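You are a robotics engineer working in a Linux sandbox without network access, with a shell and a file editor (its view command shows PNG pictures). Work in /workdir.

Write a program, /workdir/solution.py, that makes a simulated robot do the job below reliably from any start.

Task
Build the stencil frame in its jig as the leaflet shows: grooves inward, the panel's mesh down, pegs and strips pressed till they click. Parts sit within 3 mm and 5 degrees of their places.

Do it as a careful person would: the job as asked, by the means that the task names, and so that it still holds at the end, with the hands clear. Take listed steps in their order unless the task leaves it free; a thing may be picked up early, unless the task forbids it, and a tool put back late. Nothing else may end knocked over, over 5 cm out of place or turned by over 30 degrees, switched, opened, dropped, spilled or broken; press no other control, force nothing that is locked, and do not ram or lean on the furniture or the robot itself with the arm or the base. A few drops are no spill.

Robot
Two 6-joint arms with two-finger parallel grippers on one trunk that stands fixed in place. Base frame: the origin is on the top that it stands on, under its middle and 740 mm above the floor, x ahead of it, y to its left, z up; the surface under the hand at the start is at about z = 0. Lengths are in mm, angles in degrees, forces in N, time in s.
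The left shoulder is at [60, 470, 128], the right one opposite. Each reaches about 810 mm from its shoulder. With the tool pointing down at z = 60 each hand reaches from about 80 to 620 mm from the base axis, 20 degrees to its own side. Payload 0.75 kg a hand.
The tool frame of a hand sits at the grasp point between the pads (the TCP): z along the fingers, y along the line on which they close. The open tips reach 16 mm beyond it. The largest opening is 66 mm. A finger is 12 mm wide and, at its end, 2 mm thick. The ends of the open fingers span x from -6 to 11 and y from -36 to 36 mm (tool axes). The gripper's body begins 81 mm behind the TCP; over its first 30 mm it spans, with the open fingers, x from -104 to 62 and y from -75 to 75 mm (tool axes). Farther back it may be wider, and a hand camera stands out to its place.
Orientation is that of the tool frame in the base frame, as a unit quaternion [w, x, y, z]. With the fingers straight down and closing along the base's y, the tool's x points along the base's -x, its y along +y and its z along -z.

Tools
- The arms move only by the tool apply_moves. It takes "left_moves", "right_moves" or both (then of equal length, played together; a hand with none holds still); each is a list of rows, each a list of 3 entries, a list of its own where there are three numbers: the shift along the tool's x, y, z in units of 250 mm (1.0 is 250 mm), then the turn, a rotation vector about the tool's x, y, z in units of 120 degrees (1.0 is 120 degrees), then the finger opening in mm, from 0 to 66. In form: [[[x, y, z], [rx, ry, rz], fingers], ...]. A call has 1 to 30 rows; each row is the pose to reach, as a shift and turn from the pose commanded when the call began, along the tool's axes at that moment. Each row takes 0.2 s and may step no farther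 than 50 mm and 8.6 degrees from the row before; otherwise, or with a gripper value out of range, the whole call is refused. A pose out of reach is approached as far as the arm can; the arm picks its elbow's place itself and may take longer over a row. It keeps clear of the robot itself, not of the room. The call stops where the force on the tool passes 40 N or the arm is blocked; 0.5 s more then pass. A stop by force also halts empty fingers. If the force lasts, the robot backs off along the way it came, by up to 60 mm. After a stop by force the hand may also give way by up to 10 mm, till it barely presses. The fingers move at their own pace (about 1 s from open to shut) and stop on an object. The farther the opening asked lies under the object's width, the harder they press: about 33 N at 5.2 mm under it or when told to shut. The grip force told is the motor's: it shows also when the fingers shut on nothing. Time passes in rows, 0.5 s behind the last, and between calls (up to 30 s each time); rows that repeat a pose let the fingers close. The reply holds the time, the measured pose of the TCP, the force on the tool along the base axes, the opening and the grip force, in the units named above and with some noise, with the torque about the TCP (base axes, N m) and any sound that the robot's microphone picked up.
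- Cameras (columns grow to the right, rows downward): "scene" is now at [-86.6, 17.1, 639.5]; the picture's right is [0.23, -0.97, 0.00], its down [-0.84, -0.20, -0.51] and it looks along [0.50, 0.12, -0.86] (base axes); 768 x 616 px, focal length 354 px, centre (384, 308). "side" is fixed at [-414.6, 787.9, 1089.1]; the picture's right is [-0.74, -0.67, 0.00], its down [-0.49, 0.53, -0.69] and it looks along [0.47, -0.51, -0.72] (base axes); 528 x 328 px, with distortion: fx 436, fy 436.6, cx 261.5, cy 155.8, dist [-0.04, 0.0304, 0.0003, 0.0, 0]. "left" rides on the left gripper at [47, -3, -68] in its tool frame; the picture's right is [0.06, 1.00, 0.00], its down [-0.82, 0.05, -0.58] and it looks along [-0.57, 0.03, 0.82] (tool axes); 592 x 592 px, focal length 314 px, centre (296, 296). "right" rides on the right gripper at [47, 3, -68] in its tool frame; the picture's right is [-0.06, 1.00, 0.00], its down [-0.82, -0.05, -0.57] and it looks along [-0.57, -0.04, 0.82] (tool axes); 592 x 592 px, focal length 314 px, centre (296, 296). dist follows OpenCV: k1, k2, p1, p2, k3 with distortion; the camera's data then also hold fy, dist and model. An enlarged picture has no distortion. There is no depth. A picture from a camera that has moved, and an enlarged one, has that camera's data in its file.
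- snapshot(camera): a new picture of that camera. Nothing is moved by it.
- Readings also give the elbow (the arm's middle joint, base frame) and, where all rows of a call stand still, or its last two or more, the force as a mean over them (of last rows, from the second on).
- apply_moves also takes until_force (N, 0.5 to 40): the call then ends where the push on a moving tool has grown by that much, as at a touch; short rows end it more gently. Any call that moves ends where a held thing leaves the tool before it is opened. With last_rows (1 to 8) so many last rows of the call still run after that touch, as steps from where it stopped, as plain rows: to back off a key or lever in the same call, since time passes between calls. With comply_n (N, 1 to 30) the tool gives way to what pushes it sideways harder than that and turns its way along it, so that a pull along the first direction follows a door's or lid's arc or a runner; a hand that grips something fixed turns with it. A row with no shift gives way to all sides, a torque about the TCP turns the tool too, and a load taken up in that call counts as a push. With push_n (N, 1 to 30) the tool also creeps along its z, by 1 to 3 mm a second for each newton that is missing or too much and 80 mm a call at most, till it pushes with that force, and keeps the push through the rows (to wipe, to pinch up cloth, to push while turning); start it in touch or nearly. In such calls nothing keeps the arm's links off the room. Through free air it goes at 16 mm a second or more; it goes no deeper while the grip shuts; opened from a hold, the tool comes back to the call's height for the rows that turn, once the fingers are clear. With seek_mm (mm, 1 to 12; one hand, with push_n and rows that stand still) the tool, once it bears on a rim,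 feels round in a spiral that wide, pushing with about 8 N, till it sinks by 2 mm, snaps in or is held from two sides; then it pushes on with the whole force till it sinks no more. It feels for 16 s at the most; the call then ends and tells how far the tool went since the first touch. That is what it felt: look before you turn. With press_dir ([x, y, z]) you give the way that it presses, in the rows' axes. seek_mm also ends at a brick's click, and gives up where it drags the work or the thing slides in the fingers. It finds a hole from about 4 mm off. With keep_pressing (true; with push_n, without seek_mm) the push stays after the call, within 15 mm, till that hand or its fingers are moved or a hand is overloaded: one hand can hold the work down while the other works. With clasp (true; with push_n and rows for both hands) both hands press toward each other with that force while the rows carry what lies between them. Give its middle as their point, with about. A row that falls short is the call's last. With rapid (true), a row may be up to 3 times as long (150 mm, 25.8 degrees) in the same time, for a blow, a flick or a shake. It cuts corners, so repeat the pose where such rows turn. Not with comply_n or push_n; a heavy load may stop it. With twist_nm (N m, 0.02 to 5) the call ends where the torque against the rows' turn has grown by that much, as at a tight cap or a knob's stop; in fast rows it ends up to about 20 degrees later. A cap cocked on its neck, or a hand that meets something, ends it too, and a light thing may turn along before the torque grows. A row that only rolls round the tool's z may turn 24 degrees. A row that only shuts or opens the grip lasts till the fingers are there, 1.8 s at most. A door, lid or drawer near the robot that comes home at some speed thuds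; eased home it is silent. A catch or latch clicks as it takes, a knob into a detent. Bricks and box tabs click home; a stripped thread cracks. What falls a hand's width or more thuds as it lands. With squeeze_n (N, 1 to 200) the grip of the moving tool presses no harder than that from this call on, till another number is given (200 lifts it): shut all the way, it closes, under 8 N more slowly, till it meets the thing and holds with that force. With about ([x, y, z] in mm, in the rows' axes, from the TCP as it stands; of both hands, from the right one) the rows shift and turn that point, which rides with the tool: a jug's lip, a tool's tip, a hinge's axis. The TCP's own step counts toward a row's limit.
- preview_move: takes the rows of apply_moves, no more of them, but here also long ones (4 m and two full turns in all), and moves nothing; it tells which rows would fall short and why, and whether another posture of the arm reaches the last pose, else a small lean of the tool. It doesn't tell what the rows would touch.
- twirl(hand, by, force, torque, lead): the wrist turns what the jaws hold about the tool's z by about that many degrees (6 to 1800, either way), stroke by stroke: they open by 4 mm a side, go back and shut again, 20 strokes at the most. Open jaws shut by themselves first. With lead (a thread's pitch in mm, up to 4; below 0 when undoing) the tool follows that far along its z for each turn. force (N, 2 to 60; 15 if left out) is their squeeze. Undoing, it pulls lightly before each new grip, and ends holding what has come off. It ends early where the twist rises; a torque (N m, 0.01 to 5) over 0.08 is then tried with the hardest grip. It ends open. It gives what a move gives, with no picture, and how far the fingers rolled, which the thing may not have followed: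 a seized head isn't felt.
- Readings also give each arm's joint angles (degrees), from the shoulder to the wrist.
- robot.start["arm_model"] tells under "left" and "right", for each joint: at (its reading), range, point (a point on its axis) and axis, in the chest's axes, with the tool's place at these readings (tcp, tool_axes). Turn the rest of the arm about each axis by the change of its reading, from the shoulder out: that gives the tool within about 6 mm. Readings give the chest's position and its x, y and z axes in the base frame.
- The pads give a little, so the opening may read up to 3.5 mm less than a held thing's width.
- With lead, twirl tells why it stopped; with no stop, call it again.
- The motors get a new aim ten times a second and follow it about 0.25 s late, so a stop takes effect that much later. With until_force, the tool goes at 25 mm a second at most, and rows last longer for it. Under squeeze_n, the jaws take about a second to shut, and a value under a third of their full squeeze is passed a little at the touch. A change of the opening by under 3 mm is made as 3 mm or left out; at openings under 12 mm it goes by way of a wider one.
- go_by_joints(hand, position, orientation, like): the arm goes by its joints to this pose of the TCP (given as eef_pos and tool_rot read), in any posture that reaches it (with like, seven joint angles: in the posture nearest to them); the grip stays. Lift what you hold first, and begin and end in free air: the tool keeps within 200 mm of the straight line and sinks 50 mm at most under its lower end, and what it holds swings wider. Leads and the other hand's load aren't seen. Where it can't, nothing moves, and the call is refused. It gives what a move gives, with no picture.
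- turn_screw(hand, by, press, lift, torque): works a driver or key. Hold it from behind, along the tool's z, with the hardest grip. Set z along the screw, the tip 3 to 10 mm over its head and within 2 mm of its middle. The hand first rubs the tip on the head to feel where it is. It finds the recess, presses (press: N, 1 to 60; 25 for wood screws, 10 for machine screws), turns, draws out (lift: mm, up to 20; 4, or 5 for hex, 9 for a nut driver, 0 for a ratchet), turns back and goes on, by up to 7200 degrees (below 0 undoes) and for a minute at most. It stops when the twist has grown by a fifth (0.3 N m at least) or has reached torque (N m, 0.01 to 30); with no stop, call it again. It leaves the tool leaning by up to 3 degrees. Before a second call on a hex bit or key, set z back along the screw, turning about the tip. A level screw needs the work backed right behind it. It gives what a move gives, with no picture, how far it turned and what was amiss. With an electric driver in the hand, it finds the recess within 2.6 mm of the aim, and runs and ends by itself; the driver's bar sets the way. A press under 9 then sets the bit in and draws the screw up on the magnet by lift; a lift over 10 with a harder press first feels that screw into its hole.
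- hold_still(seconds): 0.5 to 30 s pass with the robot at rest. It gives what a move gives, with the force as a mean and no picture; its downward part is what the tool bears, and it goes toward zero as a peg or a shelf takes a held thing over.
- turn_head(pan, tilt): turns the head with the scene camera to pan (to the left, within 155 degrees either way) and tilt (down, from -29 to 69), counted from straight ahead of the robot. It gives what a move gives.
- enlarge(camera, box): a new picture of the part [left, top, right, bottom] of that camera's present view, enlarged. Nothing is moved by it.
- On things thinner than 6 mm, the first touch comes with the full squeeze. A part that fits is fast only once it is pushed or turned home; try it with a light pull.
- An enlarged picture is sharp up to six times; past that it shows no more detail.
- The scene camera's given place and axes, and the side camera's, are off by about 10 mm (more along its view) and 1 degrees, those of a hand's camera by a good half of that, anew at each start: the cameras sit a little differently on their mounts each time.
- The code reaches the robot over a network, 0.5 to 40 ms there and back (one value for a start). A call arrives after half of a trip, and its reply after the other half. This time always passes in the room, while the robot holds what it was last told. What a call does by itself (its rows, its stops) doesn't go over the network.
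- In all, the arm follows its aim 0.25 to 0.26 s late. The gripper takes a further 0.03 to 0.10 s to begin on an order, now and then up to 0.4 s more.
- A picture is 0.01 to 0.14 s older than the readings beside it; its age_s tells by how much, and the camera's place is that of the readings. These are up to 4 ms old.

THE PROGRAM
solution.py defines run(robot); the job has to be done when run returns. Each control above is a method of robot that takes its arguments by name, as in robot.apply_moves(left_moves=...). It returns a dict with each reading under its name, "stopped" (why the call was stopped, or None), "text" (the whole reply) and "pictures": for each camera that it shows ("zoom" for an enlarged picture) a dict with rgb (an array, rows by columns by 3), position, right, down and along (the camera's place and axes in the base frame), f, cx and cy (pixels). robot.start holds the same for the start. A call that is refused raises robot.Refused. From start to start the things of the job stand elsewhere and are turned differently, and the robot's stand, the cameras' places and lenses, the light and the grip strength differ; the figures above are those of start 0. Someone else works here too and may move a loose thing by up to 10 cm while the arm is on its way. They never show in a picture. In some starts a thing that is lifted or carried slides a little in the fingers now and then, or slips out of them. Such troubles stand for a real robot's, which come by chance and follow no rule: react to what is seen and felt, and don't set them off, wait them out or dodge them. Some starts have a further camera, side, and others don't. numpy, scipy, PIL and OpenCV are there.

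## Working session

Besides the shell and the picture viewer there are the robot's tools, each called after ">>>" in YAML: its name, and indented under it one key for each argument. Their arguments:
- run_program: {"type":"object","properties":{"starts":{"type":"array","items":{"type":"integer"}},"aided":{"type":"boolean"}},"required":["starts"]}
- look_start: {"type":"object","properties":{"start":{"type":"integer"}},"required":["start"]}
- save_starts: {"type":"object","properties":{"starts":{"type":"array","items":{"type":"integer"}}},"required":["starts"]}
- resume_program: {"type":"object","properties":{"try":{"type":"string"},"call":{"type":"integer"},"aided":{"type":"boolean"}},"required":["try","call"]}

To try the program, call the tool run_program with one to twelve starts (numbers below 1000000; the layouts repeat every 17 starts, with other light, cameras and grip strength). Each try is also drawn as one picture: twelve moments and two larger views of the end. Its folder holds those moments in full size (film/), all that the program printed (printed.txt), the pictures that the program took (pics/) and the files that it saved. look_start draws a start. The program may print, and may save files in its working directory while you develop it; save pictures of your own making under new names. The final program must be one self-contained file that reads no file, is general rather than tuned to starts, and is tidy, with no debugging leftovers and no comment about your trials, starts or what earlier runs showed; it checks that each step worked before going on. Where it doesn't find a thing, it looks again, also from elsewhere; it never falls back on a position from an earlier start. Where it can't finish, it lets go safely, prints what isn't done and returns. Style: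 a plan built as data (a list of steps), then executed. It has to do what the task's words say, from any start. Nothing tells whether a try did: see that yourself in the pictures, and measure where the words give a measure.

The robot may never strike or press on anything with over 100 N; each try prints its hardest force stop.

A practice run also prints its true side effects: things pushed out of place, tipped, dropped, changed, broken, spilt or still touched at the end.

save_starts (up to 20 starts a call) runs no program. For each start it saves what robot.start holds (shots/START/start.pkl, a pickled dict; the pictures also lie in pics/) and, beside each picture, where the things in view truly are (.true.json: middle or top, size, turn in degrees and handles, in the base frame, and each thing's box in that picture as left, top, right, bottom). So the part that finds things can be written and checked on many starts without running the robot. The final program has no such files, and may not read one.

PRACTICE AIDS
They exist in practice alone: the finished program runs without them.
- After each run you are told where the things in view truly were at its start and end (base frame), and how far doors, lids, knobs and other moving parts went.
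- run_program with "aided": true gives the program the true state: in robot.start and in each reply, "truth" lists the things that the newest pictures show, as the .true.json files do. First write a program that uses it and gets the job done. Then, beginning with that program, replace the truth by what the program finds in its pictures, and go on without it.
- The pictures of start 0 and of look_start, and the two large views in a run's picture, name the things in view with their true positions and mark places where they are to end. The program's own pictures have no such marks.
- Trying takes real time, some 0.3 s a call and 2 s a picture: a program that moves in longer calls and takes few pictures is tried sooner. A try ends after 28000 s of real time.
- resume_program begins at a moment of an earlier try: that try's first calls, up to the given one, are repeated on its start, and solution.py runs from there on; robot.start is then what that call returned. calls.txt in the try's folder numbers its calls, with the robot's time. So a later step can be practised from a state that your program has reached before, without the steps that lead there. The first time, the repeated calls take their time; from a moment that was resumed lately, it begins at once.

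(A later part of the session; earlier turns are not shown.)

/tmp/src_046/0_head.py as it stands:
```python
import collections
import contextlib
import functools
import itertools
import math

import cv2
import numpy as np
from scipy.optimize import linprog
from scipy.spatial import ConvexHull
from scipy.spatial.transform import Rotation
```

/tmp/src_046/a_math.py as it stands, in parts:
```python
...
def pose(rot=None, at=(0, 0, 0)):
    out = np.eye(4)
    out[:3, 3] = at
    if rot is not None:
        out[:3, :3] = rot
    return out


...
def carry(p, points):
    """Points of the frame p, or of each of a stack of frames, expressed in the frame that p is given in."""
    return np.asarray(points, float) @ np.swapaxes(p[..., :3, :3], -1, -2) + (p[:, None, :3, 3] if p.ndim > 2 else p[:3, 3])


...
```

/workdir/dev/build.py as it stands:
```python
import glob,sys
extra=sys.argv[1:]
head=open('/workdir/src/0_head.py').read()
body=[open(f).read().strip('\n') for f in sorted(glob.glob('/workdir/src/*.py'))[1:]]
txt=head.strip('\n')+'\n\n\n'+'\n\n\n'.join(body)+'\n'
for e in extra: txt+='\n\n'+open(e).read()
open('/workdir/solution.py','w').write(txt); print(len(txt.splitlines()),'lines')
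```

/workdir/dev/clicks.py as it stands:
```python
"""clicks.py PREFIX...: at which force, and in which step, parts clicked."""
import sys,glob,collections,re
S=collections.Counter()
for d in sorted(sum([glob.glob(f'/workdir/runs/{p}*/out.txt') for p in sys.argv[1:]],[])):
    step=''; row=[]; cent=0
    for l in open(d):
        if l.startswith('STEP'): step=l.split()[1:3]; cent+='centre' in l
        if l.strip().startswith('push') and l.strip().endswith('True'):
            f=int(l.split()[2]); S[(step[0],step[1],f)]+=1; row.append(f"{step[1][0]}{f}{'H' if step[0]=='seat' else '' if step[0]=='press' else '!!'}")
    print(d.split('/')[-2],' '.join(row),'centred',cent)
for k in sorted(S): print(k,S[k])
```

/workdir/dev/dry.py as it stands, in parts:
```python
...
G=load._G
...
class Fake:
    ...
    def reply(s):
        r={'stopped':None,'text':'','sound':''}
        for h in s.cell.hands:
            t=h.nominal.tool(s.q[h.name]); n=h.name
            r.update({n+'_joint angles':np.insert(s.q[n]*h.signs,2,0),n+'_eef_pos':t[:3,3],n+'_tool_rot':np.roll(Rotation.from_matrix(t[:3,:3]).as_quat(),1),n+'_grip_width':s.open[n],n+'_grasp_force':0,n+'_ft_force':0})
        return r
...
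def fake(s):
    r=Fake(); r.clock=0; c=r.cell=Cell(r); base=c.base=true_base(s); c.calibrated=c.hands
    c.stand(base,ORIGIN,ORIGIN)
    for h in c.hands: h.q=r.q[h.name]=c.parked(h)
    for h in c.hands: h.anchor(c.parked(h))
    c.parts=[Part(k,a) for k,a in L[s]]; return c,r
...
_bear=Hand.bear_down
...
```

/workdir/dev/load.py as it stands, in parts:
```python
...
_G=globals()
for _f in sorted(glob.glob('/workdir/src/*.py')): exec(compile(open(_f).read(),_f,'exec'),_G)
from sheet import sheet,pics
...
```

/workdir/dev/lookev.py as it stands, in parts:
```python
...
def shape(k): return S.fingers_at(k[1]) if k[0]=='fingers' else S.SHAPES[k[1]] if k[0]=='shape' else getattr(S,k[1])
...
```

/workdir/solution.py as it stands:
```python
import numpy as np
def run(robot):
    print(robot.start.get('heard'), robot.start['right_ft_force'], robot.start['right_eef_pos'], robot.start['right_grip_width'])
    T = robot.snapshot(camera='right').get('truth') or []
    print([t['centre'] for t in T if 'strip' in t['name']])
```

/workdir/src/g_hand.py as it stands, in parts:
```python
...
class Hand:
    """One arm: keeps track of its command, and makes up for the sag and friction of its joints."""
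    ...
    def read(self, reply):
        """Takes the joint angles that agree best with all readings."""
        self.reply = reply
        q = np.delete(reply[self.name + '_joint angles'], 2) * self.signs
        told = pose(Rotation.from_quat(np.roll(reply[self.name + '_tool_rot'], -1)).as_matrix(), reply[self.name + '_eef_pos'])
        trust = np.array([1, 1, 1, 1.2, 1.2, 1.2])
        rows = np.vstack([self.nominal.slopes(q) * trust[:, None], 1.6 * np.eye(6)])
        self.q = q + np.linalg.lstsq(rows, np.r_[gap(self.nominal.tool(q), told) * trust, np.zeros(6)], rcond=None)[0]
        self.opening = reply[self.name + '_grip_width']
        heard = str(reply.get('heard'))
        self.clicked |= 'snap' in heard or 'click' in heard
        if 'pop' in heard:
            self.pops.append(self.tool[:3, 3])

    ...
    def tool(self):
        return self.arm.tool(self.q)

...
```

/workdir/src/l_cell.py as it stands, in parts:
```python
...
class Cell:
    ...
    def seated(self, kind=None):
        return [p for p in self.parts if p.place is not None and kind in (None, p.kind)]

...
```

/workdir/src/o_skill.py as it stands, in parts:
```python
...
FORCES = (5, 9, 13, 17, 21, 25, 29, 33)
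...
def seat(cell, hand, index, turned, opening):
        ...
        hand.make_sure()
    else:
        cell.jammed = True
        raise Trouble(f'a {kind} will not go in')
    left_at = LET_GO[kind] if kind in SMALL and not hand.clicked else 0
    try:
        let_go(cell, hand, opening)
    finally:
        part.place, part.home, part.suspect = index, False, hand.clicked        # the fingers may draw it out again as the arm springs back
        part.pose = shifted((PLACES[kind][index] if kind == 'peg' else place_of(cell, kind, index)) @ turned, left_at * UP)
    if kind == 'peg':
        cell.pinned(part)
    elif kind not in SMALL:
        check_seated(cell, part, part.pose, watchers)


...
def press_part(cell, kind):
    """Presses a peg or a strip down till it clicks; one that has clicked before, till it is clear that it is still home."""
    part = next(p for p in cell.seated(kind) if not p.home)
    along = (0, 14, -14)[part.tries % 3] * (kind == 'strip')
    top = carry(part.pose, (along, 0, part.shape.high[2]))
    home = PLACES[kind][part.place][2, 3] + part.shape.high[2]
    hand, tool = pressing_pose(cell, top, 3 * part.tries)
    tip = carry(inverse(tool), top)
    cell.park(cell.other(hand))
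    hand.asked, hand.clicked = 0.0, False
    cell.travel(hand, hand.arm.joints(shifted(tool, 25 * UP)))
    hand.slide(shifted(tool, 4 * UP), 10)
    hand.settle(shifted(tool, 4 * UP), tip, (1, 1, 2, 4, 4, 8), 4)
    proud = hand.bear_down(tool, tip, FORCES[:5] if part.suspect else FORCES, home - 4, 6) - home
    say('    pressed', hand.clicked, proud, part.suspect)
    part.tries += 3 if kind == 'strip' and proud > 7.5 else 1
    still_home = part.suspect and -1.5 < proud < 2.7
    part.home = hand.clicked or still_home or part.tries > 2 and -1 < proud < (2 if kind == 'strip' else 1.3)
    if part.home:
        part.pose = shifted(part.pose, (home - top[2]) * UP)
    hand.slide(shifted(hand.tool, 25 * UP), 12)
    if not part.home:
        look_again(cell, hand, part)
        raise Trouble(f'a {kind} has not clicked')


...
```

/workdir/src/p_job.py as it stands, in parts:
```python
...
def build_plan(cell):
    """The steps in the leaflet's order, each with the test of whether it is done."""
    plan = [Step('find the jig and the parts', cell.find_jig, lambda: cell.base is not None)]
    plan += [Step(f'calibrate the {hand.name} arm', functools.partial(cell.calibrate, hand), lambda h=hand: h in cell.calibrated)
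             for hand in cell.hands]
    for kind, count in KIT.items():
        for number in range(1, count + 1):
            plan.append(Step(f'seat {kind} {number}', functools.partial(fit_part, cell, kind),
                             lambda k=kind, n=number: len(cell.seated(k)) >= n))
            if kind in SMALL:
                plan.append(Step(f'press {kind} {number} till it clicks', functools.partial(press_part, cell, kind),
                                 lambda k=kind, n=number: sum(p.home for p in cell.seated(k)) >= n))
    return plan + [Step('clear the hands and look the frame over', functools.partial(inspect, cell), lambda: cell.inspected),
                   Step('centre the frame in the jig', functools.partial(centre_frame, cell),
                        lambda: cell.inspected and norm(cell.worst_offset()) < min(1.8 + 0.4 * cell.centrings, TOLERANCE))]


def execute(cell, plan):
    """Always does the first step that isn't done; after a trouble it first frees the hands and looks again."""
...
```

```bash
cd /workdir && cat > exp/pop.py <<'EOF'
_push_in = push_in
def push_in(hand, place, height):
    went = _push_in(hand, place, height)
    if hand.held.kind == 'strip' and went and not hand.clicked:
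        _push_in(hand, place, -3)
    return went
EOF
python3 dev/build.py exp/log.py && OMP_NUM_THREADS=1 timeout 300 python3 dev/dry.py -f 0 2>&1 | head -10; python3 dev/build.py exp/pop.py exp/log.py
```

```text
2986 lines
[] 0 calls 412 rows 3574 pics 116 cpu 33
2994 lines
```

>>> run_program:
  starts: [255,256,257,258,259,260,261,262]
  aided: true

```text
start 255: the program ran to its end; ended at 1432 s after 821 calls; force stops 1, the hardest at 40 N; side effects: none; picture: runs/052_start255/film.png
truly, at the start (base frame, mm): long frame bar middle [233.0, 467.0, 19.0], turned 97.0 degrees; short frame bar middle [448.0, -215.0, 19.0], turned -90.0 degrees; long frame bar middle [299.0, 380.0, 19.0], turned -90.0 degrees; short frame bar middle [510.0, -215.0, 19.0], turned -90.0 degrees; stencil panel middle [501.0, 436.0, 19.0], turned -39.0 degrees; corner peg middle [153.0, -102.0, 9.0], turned 139.0 degrees; corner peg middle [142.0, -178.0, 9.0], turned -147.0 degrees; corner peg middle [243.0, -349.0, 18.0], turned 122.0 degrees; corner peg middle [295.0, -289.0, 25.0], turned -106.0 degrees; locking strip middle [295.0, -155.0, 21.0], turned -90.0 degrees; locking strip middle [348.0, -357.0, 18.0], turned 144.0 degrees; locking strip middle [342.0, -155.0, 21.0], turned -90.0 degrees; locking strip middle [593.0, -218.0, 9.0], turned -170.0 degrees; locking strip middle [166.0, -326.0, 9.0], turned 2.0 degrees; locking strip middle [389.0, -275.0, 21.0], turned -90.0 degrees; frame jig middle [370.0, 80.0, 21.0], turned -90.0 degrees
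truly, at the end (base frame, mm): long frame bar middle [453.0, 81.0, 33.0], turned 90.0 degrees; short frame bar middle [370.0, -33.0, 33.0], turned 0.0 degrees; long frame bar middle [287.0, 81.0, 33.0], turned -90.0 degrees; short frame bar middle [369.0, 194.0, 33.0], turned -180.0 degrees; stencil panel middle [370.0, 80.0, 33.0], turned 90.0 degrees; corner peg middle [287.0, -32.0, 41.0], turned -74.0 degrees; corner peg middle [453.0, 194.0, 41.0], turned 135.0 degrees; corner peg middle [287.0, 194.0, 40.0], turned -179.0 degrees; corner peg middle [453.0, -32.0, 40.0], turned -70.0 degrees; locking strip middle [448.0, 36.0, 44.0], turned 90.0 degrees; locking strip middle [292.0, 36.0, 44.0], turned 90.0 degrees; locking strip middle [292.0, 126.0, 44.0], turned 90.0 degrees; locking strip middle [448.0, 126.0, 44.0], turned -90.0 degrees; locking strip middle [369.0, 189.0, 44.0], turned -1.0 degrees; locking strip middle [370.0, -28.0, 44.0], turned 0.0 degrees
seat peg 3: the peg has slipped in the fingers
The frame is built.

start 256: the program ran to its end; ended at 1357 s after 804 calls; force stops 2, the hardest at 40 N; side effects: none; picture: runs/052_start256/film.png
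truly, at the start (base frame, mm): long frame bar middle [239.0, 458.0, 19.0], turned -85.0 degrees; short frame bar middle [448.0, -215.0, 19.0], turned -90.0 degrees; long frame bar middle [299.0, 380.0, 19.0], turned -90.0 degrees; short frame bar middle [581.0, -223.0, 15.0], turned 22.0 degrees; stencil panel middle [518.0, 430.0, 19.0], turned 80.0 degrees; corner peg middle [269.0, -129.0, 18.0], turned -43.0 degrees; corner peg middle [192.0, -283.0, 9.0], turned 162.0 degrees; corner peg middle [363.0, -300.0, 18.0], turned -23.0 degrees; corner peg middle [166.0, -363.0, 9.0], turned -22.0 degrees; locking strip middle [134.0, -151.0, 9.0], turned -11.0 degrees; locking strip middle [295.0, -275.0, 21.0], turned -90.0 degrees; locking strip middle [365.0, -125.0, 18.0], turned -86.0 degrees; locking strip middle [305.0, -390.0, 8.0], turned 124.0 degrees; locking strip middle [392.0, -370.0, 15.0], turned 46.0 degrees; locking strip middle [168.0, -251.0, 9.0], turned -89.0 degrees; frame jig middle [370.0, 80.0, 21.0], turned -90.0 degrees
truly, at the end (base frame, mm): long frame bar middle [453.0, 79.0, 33.0], turned 90.0 degrees; short frame bar middle [369.0, -34.0, 33.0], turned 0.0 degrees; long frame bar middle [287.0, 79.0, 33.0], turned -90.0 degrees; short frame bar middle [371.0, 193.0, 33.0], turned 180.0 degrees; stencil panel middle [370.0, 79.0, 33.0], turned 90.0 degrees; corner peg middle [286.0, -34.0, 41.0], turned -128.0 degrees; corner peg middle [288.0, 192.0, 40.0], turned -170.0 degrees; corner peg middle [454.0, 192.0, 41.0], turned 97.0 degrees; corner peg middle [452.0, -34.0, 41.0], turned -5.0 degrees; locking strip middle [448.0, 124.0, 44.0], turned 89.0 degrees; locking strip middle [369.0, -29.0, 44.0], turned 180.0 degrees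; locking strip middle [292.0, 124.0, 44.0], turned 90.0 degrees; locking strip middle [371.0, 188.0, 44.0], turned -180.0 degrees; locking strip middle [448.0, 34.0, 44.0], turned -90.0 degrees; locking strip middle [292.0, 34.0, 44.0], turned 90.0 degrees
The frame is built.

start 257: the program ran to its end; ended at 1375 s after 793 calls; force stops 2, the hardest at 40 N; side effects: none; picture: runs/052_start257/film.png
truly, at the start (base frame, mm): long frame bar middle [235.0, 380.0, 19.0], turned -90.0 degrees; short frame bar middle [448.0, -215.0, 19.0], turned -90.0 degrees; long frame bar middle [299.0, 380.0, 19.0], turned -90.0 degrees; short frame bar middle [598.0, -252.0, 10.0], turned -123.0 degrees; stencil panel middle [440.0, 380.0, 19.0], turned -90.0 degrees; corner peg middle [210.0, -134.0, 18.0], turned -85.0 degrees; corner peg middle [205.0, -340.0, 18.0], turned 59.0 degrees; corner peg middle [393.0, -101.0, 18.0], turned -49.0 degrees; corner peg middle [262.0, -234.0, 18.0], turned -77.0 degrees; locking strip middle [159.0, -167.0, 9.0], turned -62.0 degrees; locking strip middle [293.0, -391.0, 9.0], turned 7.0 degrees; locking strip middle [342.0, -155.0, 21.0], turned -90.0 degrees; locking strip middle [366.0, -228.0, 17.0], turned 7.0 degrees; locking strip middle [170.0, -252.0, 9.0], turned 130.0 degrees; locking strip middle [432.0, -396.0, 9.0], turned 12.0 degrees; frame jig middle [370.0, 80.0, 21.0], turned -90.0 degrees
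truly, at the end (base frame, mm): long frame bar middle [453.0, 81.0, 33.0], turned 90.0 degrees; short frame bar middle [370.0, -32.0, 33.0], turned 0.0 degrees; long frame bar middle [287.0, 81.0, 33.0], turned -90.0 degrees; short frame bar middle [369.0, 194.0, 33.0], turned 180.0 degrees; stencil panel middle [370.0, 81.0, 33.0], turned -90.0 degrees; corner peg middle [287.0, 194.0, 40.0], turned 80.0 degrees; corner peg middle [454.0, -32.0, 40.0], turned -98.0 degrees; corner peg middle [452.0, 194.0, 40.0], turned 101.0 degrees; corner peg middle [287.0, -32.0, 41.0], turned -125.0 degrees; locking strip middle [370.0, -27.0, 44.0], turned -180.0 degrees; locking strip middle [369.0, 189.0, 44.0], turned 0.0 degrees; locking strip middle [292.0, 36.0, 44.0], turned -90.0 degrees; locking strip middle [448.0, 36.0, 44.0], turned 90.0 degrees; locking strip middle [292.0, 126.0, 44.0], turned -90.0 degrees; locking strip middle [448.0, 126.0, 44.0], turned 90.0 degrees
seat long bar 1: a long bar is no longer where it was
The frame is built.

start 258: the program ran to its end; ended at 1274 s after 746 calls; force stops 1, the hardest at 40 N; side effects: none; picture: runs/052_start258/film.png
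truly, at the start (base frame, mm): long frame bar middle [135.0, 291.0, 16.0], turned -160.0 degrees; short frame bar middle [448.0, -265.0, 19.0], turned -90.0 degrees; long frame bar middle [299.0, 330.0, 19.0], turned -90.0 degrees; short frame bar middle [510.0, -265.0, 19.0], turned -90.0 degrees; stencil panel middle [476.0, 333.0, 19.0], turned -3.0 degrees; corner peg middle [202.0, -110.0, 12.0], turned -167.0 degrees; corner peg middle [469.0, -398.0, 18.0], turned 150.0 degrees; corner peg middle [271.0, -450.0, 9.0], turned -92.0 degrees; corner peg middle [237.0, -427.0, 15.0], turned -13.0 degrees; locking strip middle [295.0, -205.0, 21.0], turned -90.0 degrees; locking strip middle [341.0, -442.0, 8.0], turned 133.0 degrees; locking strip middle [158.0, -235.0, 9.0], turned 25.0 degrees; locking strip middle [342.0, -325.0, 21.0], turned -90.0 degrees; locking strip middle [576.0, -248.0, 9.0], turned 91.0 degrees; locking strip middle [158.0, -358.0, 9.0], turned 9.0 degrees; frame jig middle [370.0, 30.0, 21.0], turned -90.0 degrees
truly, at the end (base frame, mm): long frame bar middle [452.0, 29.0, 33.0], turned 91.0 degrees; short frame bar middle [371.0, -84.0, 33.0], turned 0.0 degrees; long frame bar middle [287.0, 29.0, 33.0], turned -90.0 degrees; short frame bar middle [368.0, 143.0, 33.0], turned 180.0 degrees; stencil panel middle [370.0, 29.0, 33.0], turned 91.0 degrees; corner peg middle [287.0, -84.0, 40.0], turned -169.0 degrees; corner peg middle [451.0, 142.0, 41.0], turned 84.0 degrees; corner peg middle [453.0, -84.0, 41.0], turned -101.0 degrees; corner peg middle [286.0, 142.0, 41.0], turned 27.0 degrees; locking strip middle [371.0, -79.0, 44.0], turned 0.0 degrees; locking strip middle [368.0, 138.0, 44.0], turned 180.0 degrees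; locking strip middle [291.0, 74.0, 44.0], turned 90.0 degrees; locking strip middle [292.0, -16.0, 44.0], turned 90.0 degrees; locking strip middle [448.0, -16.0, 44.0], turned 91.0 degrees; locking strip middle [447.0, 74.0, 44.0], turned -90.0 degrees
The frame is built.

start 259: the program ran to its end; ended at 1323 s after 791 calls; force stops 1, the hardest at 40 N; side effects: none; picture: runs/052_start259/film.png
truly, at the start (base frame, mm): long frame bar middle [230.0, 356.0, 19.0], turned -91.0 degrees; short frame bar middle [448.0, -265.0, 19.0], turned -90.0 degrees; long frame bar middle [299.0, 330.0, 19.0], turned -90.0 degrees; short frame bar middle [585.0, -229.0, 15.0], turned 12.0 degrees; stencil panel middle [495.0, 328.0, 19.0], turned 178.0 degrees; corner peg middle [159.0, -152.0, 9.0], turned -86.0 degrees; corner peg middle [235.0, -428.0, 9.0], turned -11.0 degrees; corner peg middle [195.0, -228.0, 15.0], turned 71.0 degrees; corner peg middle [164.0, -325.0, 15.0], turned -129.0 degrees; locking strip middle [295.0, -205.0, 21.0], turned -90.0 degrees; locking strip middle [313.0, -385.0, 17.0], turned -95.0 degrees; locking strip middle [523.0, -355.0, 18.0], turned -28.0 degrees; locking strip middle [182.0, -398.0, 9.0], turned 124.0 degrees; locking strip middle [389.0, -205.0, 21.0], turned -90.0 degrees; locking strip middle [313.0, -297.0, 21.0], turned -56.0 degrees
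truly, at the end (base frame, mm): long frame bar middle [453.0, 30.0, 33.0], turned 90.0 degrees; short frame bar middle [370.0, -83.0, 33.0], turned 0.0 degrees; long frame bar middle [288.0, 30.0, 33.0], turned -90.0 degrees; short frame bar middle [371.0, 143.0, 33.0], turned 180.0 degrees; stencil panel middle [370.0, 29.0, 33.0], turned -90.0 degrees; corner peg middle [454.0, 143.0, 40.0], turned 87.0 degrees; corner peg middle [452.0, -83.0, 40.0], turned -49.0 degrees; corner peg middle [288.0, 143.0, 40.0], turned -9.0 degrees; corner peg middle [287.0, -83.0, 41.0], turned -5.0 degrees; locking strip middle [292.0, -15.0, 44.0], turned 90.0 degrees; locking strip middle [448.0, 75.0, 44.0], turned -91.0 degrees; locking strip middle [370.0, -78.0, 44.0], turned 0.0 degrees; locking strip middle [371.0, 138.0, 44.0], turned 0.0 degrees; locking strip middle [293.0, 75.0, 44.0], turned 90.0 degrees; locking strip middle [448.0, -15.0, 44.0], turned 90.0 degrees
The frame is built.

start 260: the program ran to its end; ended at 1235 s after 738 calls; force stops 1, the hardest at 45 N; side effects: none; picture: runs/052_start260/film.png
truly, at the start (base frame, mm): long frame bar middle [213.0, 467.0, 19.0], turned -88.0 degrees; short frame bar middle [448.0, -115.0, 19.0], turned -90.0 degrees; long frame bar middle [299.0, 480.0, 19.0], turned -90.0 degrees; short frame bar middle [561.0, -187.0, 10.0], turned -90.0 degrees; stencil panel middle [492.0, 511.0, 19.0], turned 161.0 degrees; corner peg middle [164.0, 13.0, 9.0], turned 167.0 degrees; corner peg middle [382.0, -235.0, 18.0], turned -40.0 degrees; corner peg middle [395.0, -115.0, 18.0], turned 83.0 degrees; corner peg middle [160.0, -237.0, 8.0], turned 64.0 degrees; locking strip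 middle [295.0, -55.0, 21.0], turned -90.0 degrees; locking strip middle [168.0, -102.0, 9.0], turned -31.0 degrees; locking strip middle [342.0, -55.0, 21.0], turned -90.0 degrees; locking strip middle [342.0, -175.0, 21.0], turned -90.0 degrees; locking strip middle [389.0, -55.0, 21.0], turned -90.0 degrees; locking strip middle [281.0, -249.0, 18.0], turned -133.0 degrees; frame jig middle [370.0, 180.0, 21.0], turned -90.0 degrees
truly, at the end (base frame, mm): long frame bar middle [288.0, 179.0, 33.0], turned -90.0 degrees; short frame bar middle [372.0, 66.0, 33.0], turned 0.0 degrees; long frame bar middle [454.0, 180.0, 33.0], turned 90.0 degrees; short frame bar middle [372.0, 292.0, 33.0], turned -180.0 degrees; stencil panel middle [372.0, 180.0, 33.0], turned 90.0 degrees; corner peg middle [288.0, 292.0, 41.0], turned 90.0 degrees; corner peg middle [454.0, 293.0, 40.0], turned 103.0 degrees; corner peg middle [289.0, 66.0, 41.0], turned 82.0 degrees; corner peg middle [454.0, 67.0, 41.0], turned -85.0 degrees; locking strip middle [449.0, 225.0, 44.0], turned -90.0 degrees; locking strip middle [372.0, 71.0, 44.0], turned 0.0 degrees; locking strip middle [449.0, 135.0, 44.0], turned -90.0 degrees; locking strip middle [372.0, 287.0, 44.0], turned 0.0 degrees; locking strip middle [293.0, 224.0, 44.0], turned -90.0 degrees; locking strip middle [294.0, 134.0, 44.0], turned 90.0 degrees
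The frame is built.

start 261: the program ran to its end; ended at 1337 s after 768 calls; force stops 2, the hardest at 40 N; side effects: none; picture: runs/052_start261/film.png
truly, at the start (base frame, mm): long frame bar middle [102.0, 177.0, 10.0], turned -99.0 degrees; short frame bar middle [448.0, -415.0, 19.0], turned -90.0 degrees; long frame bar middle [299.0, 245.0, 19.0], turned 102.0 degrees; short frame bar middle [581.0, -426.0, 15.0], turned 140.0 degrees; stencil panel middle [503.0, 212.0, 19.0], turned -90.0 degrees; corner peg middle [144.0, -265.0, 8.0], turned -25.0 degrees; corner peg middle [210.0, -424.0, 18.0], turned 169.0 degrees; corner peg middle [326.0, -306.0, 18.0], turned -51.0 degrees; corner peg middle [193.0, -494.0, 15.0], turned -67.0 degrees; locking strip middle [138.0, -350.0, 9.0], turned -33.0 degrees; locking strip middle [200.0, -588.0, 9.0], turned -1.0 degrees; locking strip middle [275.0, -495.0, 17.0], turned -78.0 degrees; locking strip middle [275.0, -377.0, 17.0], turned -97.0 degrees; locking strip middle [389.0, -355.0, 21.0], turned -90.0 degrees; locking strip middle [327.0, -529.0, 17.0], turned 93.0 degrees; frame parts board middle [370.0, -120.0, 12.0], turned -90.0 degrees
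truly, at the end (base frame, mm): long frame bar middle [286.0, -119.0, 33.0], turned -90.0 degrees; short frame bar middle [370.0, -233.0, 33.0], turned 0.0 degrees; long frame bar middle [453.0, -119.0, 33.0], turned 90.0 degrees; short frame bar middle [369.0, -6.0, 33.0], turned -180.0 degrees; stencil panel middle [369.0, -120.0, 33.0], turned -90.0 degrees; corner peg middle [452.0, -6.0, 40.0], turned -87.0 degrees; corner peg middle [286.0, -232.0, 41.0], turned -69.0 degrees; corner peg middle [286.0, -6.0, 40.0], turned -159.0 degrees; corner peg middle [453.0, -232.0, 41.0], turned -155.0 degrees; locking strip middle [447.0, -74.0, 44.0], turned 91.0 degrees; locking strip middle [291.0, -164.0, 44.0], turned 90.0 degrees; locking strip middle [369.0, -11.0, 44.0], turned -180.0 degrees; locking strip middle [370.0, -228.0, 44.0], turned -180.0 degrees; locking strip middle [448.0, -164.0, 44.0], turned 90.0 degrees; locking strip middle [291.0, -74.0, 44.0], turned -90.0 degrees
seat peg 4: a peg cannot be brought to its place
The frame is built.

start 262: the program ran to its end; ended at 1296 s after 750 calls; force stops 1, the hardest at 40 N; side effects: none; picture: runs/052_start262/film.png
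truly, at the start (base frame, mm): long frame bar middle [199.0, 389.0, 18.0], turned -98.0 degrees; short frame bar middle [448.0, -215.0, 19.0], turned -90.0 degrees; long frame bar middle [299.0, 380.0, 19.0], turned -90.0 degrees; short frame bar middle [582.0, -228.0, 15.0], turned 137.0 degrees; stencil panel middle [457.0, 473.0, 19.0], turned -165.0 degrees; corner peg middle [138.0, -144.0, 9.0], turned -116.0 degrees; corner peg middle [406.0, -364.0, 12.0], turned -89.0 degrees; corner peg middle [260.0, -351.0, 18.0], turned -144.0 degrees; corner peg middle [273.0, -293.0, 18.0], turned -40.0 degrees; locking strip middle [295.0, -155.0, 21.0], turned -90.0 degrees; locking strip middle [324.0, -381.0, 14.0], turned 64.0 degrees; locking strip middle [170.0, -260.0, 8.0], turned -142.0 degrees; locking strip middle [342.0, -275.0, 21.0], turned -90.0 degrees; locking strip middle [389.0, -155.0, 21.0], turned -90.0 degrees; locking strip middle [184.0, -386.0, 9.0], turned -37.0 degrees; frame jig middle [370.0, 80.0, 21.0], turned -90.0 degrees
truly, at the end (base frame, mm): long frame bar middle [452.0, 81.0, 33.0], turned 90.0 degrees; short frame bar middle [369.0, 193.0, 33.0], turned -179.0 degrees; long frame bar middle [287.0, 79.0, 33.0], turned -90.0 degrees; short frame bar middle [370.0, -33.0, 33.0], turned 1.0 degrees; stencil panel middle [370.0, 80.0, 33.0], turned 90.0 degrees; corner peg middle [286.0, 192.0, 41.0], turned 83.0 degrees; corner peg middle [452.0, 194.0, 40.0], turned 93.0 degrees; corner peg middle [287.0, -34.0, 40.0], turned -35.0 degrees; corner peg middle [453.0, -32.0, 40.0], turned -84.0 degrees; locking strip middle [447.0, 126.0, 44.0], turned -90.0 degrees; locking strip middle [448.0, 36.0, 44.0], turned -90.0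 degrees; locking strip middle [291.0, 124.0, 44.0], turned 90.0 degrees; locking strip middle [370.0, -28.0, 44.0], turned -179.0 degrees; locking strip middle [292.0, 34.0, 44.0], turned 90.0 degrees; locking strip middle [369.0, 188.0, 44.0], turned -179.0 degrees
The frame is built.
```

```bash
cd /workdir; python3 dev/clicks.py 052 | head -8; cat runs/052*/out.txt | grep HEARD | awk '{$1="";$2="";print}' | sort | uniq -c; grep -h "pressed" runs/052*/out.txt | awk '{print $2,$4}' | sort | uniq -c; grep -h "pressed False" runs/052*/out.txt | awk '{printf "%s ",$3}'; echo; grep -h -B3 -A12 "HEARD.*pop" runs/052*/out.txt | cut -c1-120 | head -70; OMP_NUM_THREADS=1 python3 dev/judge.py 052; grep -h "gauged\|STEP centre\|centred" runs/052_start260/out.txt runs/052_start258/out.txt | cut -c1-220
```

```text
052_start255 p9 p17 p17 p13 s13H s9H s9 s5 s5 s9 centred 0
052_start256 p9 p17 p9 p13 s9H s5 s13 s5H s13 s13H centred 1
052_start257 p17 p13 p13 p17 s9H s9H s9 s9H s9H s9 centred 0
052_start258 p9 p13 p13 p17 s13H s13 s9 s17 s5 s5 centred 0
052_start259 p17 p13 p9 p9 s9H s13H s5H s9 s13H s9 centred 1
052_start260 p17 p17 p13 p13 s9 s9 s9 s9 s9 s13 centred 1
052_start261 p13 p17 p17 p9 s5H s13 s13H s9H s13 s13 centred 1
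052_start262 p13 p13 p13 p13 s13H s9H s9 s13H s13 s5 centred 0
     80   snap
     20 False True
     60 True False
0.88 1.1 1.13 1.47 1.55 0.62 0.37 1.74 1.79 1.6 1.1 1.2 1.12 1.05 1.21 1.41 1.14 1.07 1.19 1.02 
052_start255 jig [ 0.17 -0.23 -0.02] board [ 0.14 -0.15  0.01] in jig mean [-0.63 -0.12] worst 0.9 | on the table worst 0.9
052_start256 jig [ 0.06 -0.26  0.01] board [ 0.04 -0.11  0.01] in jig mean [0.63 0.4 ] worst 1.1 | on the table worst 1.2
052_start257 jig [ 0.04 -0.39 -0.02] board [ 0.02 -0.04  0.  ] in jig mean [-0.62  0.3 ] worst 0.9 | on the table worst 0.7
052_start258 jig [ 0.17 -0.2  -0.  ] board [ 0.1 -0.1 -0. ] in jig mean [ 0.71 -0.36] worst 1.4 | on the table worst 1.7
052_start259 jig [ 0.2  -0.2  -0.02] board [ 0.21 -0.13  0.01] in jig mean [0.  0.6] worst 0.8 | on the table worst 0.8
052_start260 jig [0.14 0.09 0.04] board [ 0.05  0.08 -0.02] in jig mean [0.31 1.47] worst 2.0 | on the table worst 2.3
052_start261 jig [-0.01 -0.21 -0.03] board [-0.04 -0.07  0.  ] in jig mean [-0.58 -0.33] worst 1.5 | on the table worst 1.8
052_start262 jig [ 0.07 -0.37  0.01] board [-0.01 -0.21  0.03] in jig mean [-0.03 -0.1 ] worst 1.4 | on the table worst 1.8
  gauged [-1.25  1.55  0.  ] [array([-0.23,  0.68]), array([-0.23,  0.4 ]), array([-0.43,  0.4 ]), array([-0.43,  0.68]), array([-1.25,  1.55])]
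STEP centre the frame in the jig 709 1196.2 404
    centred left 16.5 2.95 [-1.02  1.44 -0.15 -1.34 -1.35 -1.15]
    centred left 16.2 1.01 [-0.09  0.6   0.08 -0.62 -0.74 -1.86]
  gauged [0.7  1.93 0.  ] [array([0.  , 0.98]), array([0.  , 1.93]), array([0.7 , 1.93]), array([0.7 , 0.98]), array([-0.22,  1.65])]
  gauged [ 1.39 -0.38  0.  ] [array([ 0.46, -0.1 ]), array([ 0.87, -0.67]), array([ 0.87, -0.1 ]), array([ 0.46, -0.67]), array([ 1.39, -0.38])]
```

```bash
cd /workdir && grep -h -A1 "STOP" runs/052*/out.txt | grep push | awk '{print $3}' | sort | uniq -c; python3 - <<'EOF'
def sub(f,a,b):
    p='/workdir/src/'+f; t=open(p).read(); assert t.count(a)==1,(f,a,t.count(a)); open(p,'w').write(t.replace(a,b))
sub('g_hand.py',"self.clicked |= 'snap' in heard or 'click' in heard","self.clicked = 'snap' in heard or 'click' in heard or self.clicked and 'pop' not in heard")
sub('o_skill.py',"FORCES[:5] if part.suspect else FORCES","FORCES[:4 if kind == 'strip' else 5] if part.suspect else FORCES")
sub('o_skill.py',"""        part.place, part.home, part.suspect = index, False, hand.clicked        # the fingers may draw it out again as the arm springs back
""","""        part.place, part.home = index, False
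        part.suspect = hand.clicked     # the fingers may draw it out of its catch again as the arm springs back
""")
sub('p_job.py',"1.8 + 0.4 * cell.centrings","1.8 + cell.centrings / 4")
EOF
sed -n 60,90p dev/dry.py
```

```text
      1 17
      8 21
      1 5
_close=G['close_on']
def close_on(hand,part,hold): hand.robot.width[hand.name]=hold.width; _close(hand,part,hold)
G['close_on']=close_on
if __name__=='__main__':
  for s in [int(a) for a in sys.argv[1:] if a[0]!='-'] or range(17):
    c,r=fake(s); t0=time.time()
    if '-d' in sys.argv:
        _bring=G.setdefault('_bring',G['bring']); seen=set()
        def flaky(cell,part):
            if id(part) not in seen: seen.add(id(part)); raise Trouble('test')
            _bring(cell,part)
        G['bring']=flaky
    plan=build_plan(c); execute(c,plan); print([p.name for p in plan if not p.done()],end=' ')
    print(s,'calls',r.n,'rows',r.rows,'pics',r.pics,'cpu',round(time.time()-t0),flush=True)
```

```bash
cd /workdir && grep -h -B6 -A4 "STOP" runs/052_start260/out.txt | cut -c1-160; cat > dev/drypop.py <<'EOF'
"""Dry run with injected sounds: strip 1 clicks in the fingers and pops; strip 2 clicks in the fingers and stays; strip 3 pops after its press."""
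import sys; sys.argv.append('-f'); sys.path.insert(0,'/workdir/dev')
import dry
from dry import *
c,r=fake(0); once=set()
def hear(h,s): print('      heard',s); h.read(dict(h.reply,heard=s)); h.reply.pop('heard')
def bear(h,tool,point,forces,*a):
    z=dry._bear(h,tool,point,forces,*a); n=len(c.seated('strip'))
    if h.held is None:
        p=min(c.seated('peg')+c.seated('strip'),key=lambda p:norm(p.pose[:3,3]-carry(tool,point)))
        print('    press',p.kind,p.place,'up to',forces[-1])
        if getattr(p,'latched',False): return PLACES[p.kind][p.place][2,3]+p.shape.high[2]+1
        hear(h,'snap'); p.latched=True
        if n==3 and 3 not in once: once.add(3); h.pops.append(h.tool[:3,3]); p.latched=False; print('      later pop')
    elif h.held.kind=='strip' and n<2:
        hear(h,'snap'); h.held.latched=n==1
        if n==0: hear(h,'pop')
    return z
Hand.bear_down=bear
_p=G['push_in']; G['push_in']=lambda hand,place,height:_p(hand,place,height-(6 if hand.held.kind=='strip' else 0))
G['say']=lambda *a: print(*a[:3]) if a[0] in('TROUBLE','STEP') and 'strip' in a[1] else None
plan=build_plan(c); execute(c,plan); print([p.name for p in plan if not p.done()],[getattr(p,'latched',None) for p in c.parts if p.kind in SMALL])
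EOF
python3 dev/build.py exp/log.py && OMP_NUM_THREADS=1 timeout 300 python3 dev/drypop.py 2>&1 | head -70
```

```text
  plan left 1.7 -0.3 2 [('left', 21.9, 13)]
    helper 234.61
    fit [ 0.01  0.04 -0.44 -1.71  0.72  0.18] [(90, 0.78), (133, 0.7)] cam 0.62 rest 238 0.87 #58@560
    bars []
    hover 0.84 [ 0.34 -0.25  0.22  0.21 -0.13 -0.18]
    enter -5.71 [-0.11 -0.84  3.29 -0.39  0.26 -0.01] [-0.14 -0.89]
  STOP 566 stopped in row 4 (left hand): the force on the tool passed its limit at 45 N (the readings are 
    push left 5 [ 0.34 -0.93  4.95] [-5.3, 1.9, -3.5] False
    fit [-0.14  0.03  0.21 -0.26  0.14 -0.29] [(90, 0.81), (104, 0.76)] cam 0.45 rest 164 0.8 #59@568
    level -0.03
STEP press strip 3 till it clicks 570 976.0 373
2987 lines
    press peg 1 up to 33
      heard snap
    press peg 2 up to 33
      heard snap
    press peg 3 up to 33
      heard snap
    press peg 0 up to 33
      heard snap
STEP seat strip 1 246
      heard snap
      heard pop
A peg may have popped out of its catch.
    press peg 1 up to 21
STEP press strip 1 till it clicks 271
    press strip 4 up to 33
      heard snap
STEP seat strip 2 276
      heard snap
STEP press strip 2 till it clicks 293
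    press strip 1 up to 17
STEP seat strip 3 299
STEP press strip 3 till it clicks 316
    press strip 3 up to 33
      heard snap
      later pop
A strip may have popped out of its catch.
A peg may have popped out of its catch.
    press peg 3 up to 21
STEP press strip 3 till it clicks 328
    press strip 3 up to 17
      heard snap
STEP seat strip 4 333
STEP press strip 4 till it clicks 350
    press strip 0 up to 33
      heard snap
STEP seat strip 5 356
STEP press strip 5 till it clicks 384
    press strip 2 up to 33
      heard snap
STEP seat strip 6 390
STEP press strip 6 till it clicks 418
    press strip 5 up to 33
      heard snap
[] [True, True, True, True, True, True, True, True, True, True]
```

```bash
cd /workdir && python3 - <<'EOF'
def sub(f,a,b):
    p='/workdir/src/'+f; t=open(p).read(); assert t.count(a)==1,(f,a,t.count(a)); open(p,'w').write(t.replace(a,b))
sub('o_skill.py',"""    still_home = part.suspect and -1.5 < proud < 2.7
    part.home = hand.clicked or still_home or part.tries > 2 and -1 < proud < (2 if kind == 'strip' else 1.3)
""","""    part.home = hand.clicked or part.suspect and -1.5 < proud < 2.7
    if not part.home and part.tries > 2 and -1 < proud < (2 if kind == 'strip' else 1.3):
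        print(f'A {kind} is down as far as it goes, but no click was heard.')
        part.home = True
""")
EOF
python3 dev/build.py exp/log.py && OMP_NUM_THREADS=1 timeout 300 python3 dev/drypop.py 2>&1 | tail -2; python3 dev/final.py | head; cp solution.py /tmp/final_053.py; cp -r src /tmp/src_053; diff /tmp/final_046.py solution.py
```

```text
2989 lines
      heard snap
[] [True, True, True, True, True, True, True, True, True, True]
2903 lines; longest 148
unused local panel_guesses {'bodies'}
unused local slot_guesses {'bodies'}
unused local stick_guesses {'bodies'}
undefined set()
790a791
>         self.pops = []                              # where the tool was when something was heard to leave its catch
804c805,808
<         self.clicked |= any(word in str(reply.get('heard')) for word in ('snap', 'click'))
---
>         heard = str(reply.get('heard'))
>         self.clicked = 'snap' in heard or 'click' in heard or self.clicked and 'pop' not in heard
>         if 'pop' in heard:
>             self.pops.append(self.tool[:3, 3])
1096c1100,1101
<         self.home = False       # whether it has clicked
---
>         self.home = False       # whether it has been pressed till it clicked
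>         self.suspect = False    # whether it has clicked, but may have left its catch since
1760a1766,1774
>     def heed_pops(self):
>         """The pegs and strips near a hand that heard a pop are to be pressed again."""
>         for hand in self.hands:
>             for part in self.seated():
>                 if part.home and any(norm(point - part.pose[:3, 3]) < 85 for point in hand.pops):
>                     print(f'A {part.kind} may have popped out of its catch.')
>                     part.home, part.suspect, part.tries = False, True, 0
>             hand.pops = []
> 
2665d2678
<     part.place, part.home = index, hand.clicked and kind in SMALL
2668a2682,2683
>         part.place, part.home = index, False
>         part.suspect = hand.clicked     # the fingers may draw it out of its catch again as the arm springs back
2749c2764
<     """Presses a peg or a strip down till it clicks."""
---
>     """Presses a peg or a strip down till it clicks; one that has clicked before, till it is clear that it is still home."""
2761c2776
<     proud = hand.bear_down(tool, tip, FORCES, home - 4, 6) - home
---
>     proud = hand.bear_down(tool, tip, FORCES[:4 if kind == 'strip' else 5] if part.suspect else FORCES, home - 4, 6) - home
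2763c2778,2781
<     part.home = hand.clicked or part.tries > 2 and -1 < proud < (2 if kind == 'strip' else 1.3)
---
>     part.home = hand.clicked or part.suspect and -1.5 < proud < 2.7
>     if not part.home and part.tries > 2 and -1 < proud < (2 if kind == 'strip' else 1.3):
>         print(f'A {kind} is down as far as it goes, but no click was heard.')
>         part.home = True
2854c2872
<                         lambda: cell.inspected and norm(cell.worst_offset()) < min(1.8 + 0.4 * cell.centrings, TOLERANCE))]
---
>                         lambda: cell.inspected and norm(cell.worst_offset()) < min(1.8 + cell.centrings / 4, TOLERANCE))]
2872a2891
>         cell.heed_pops()
```

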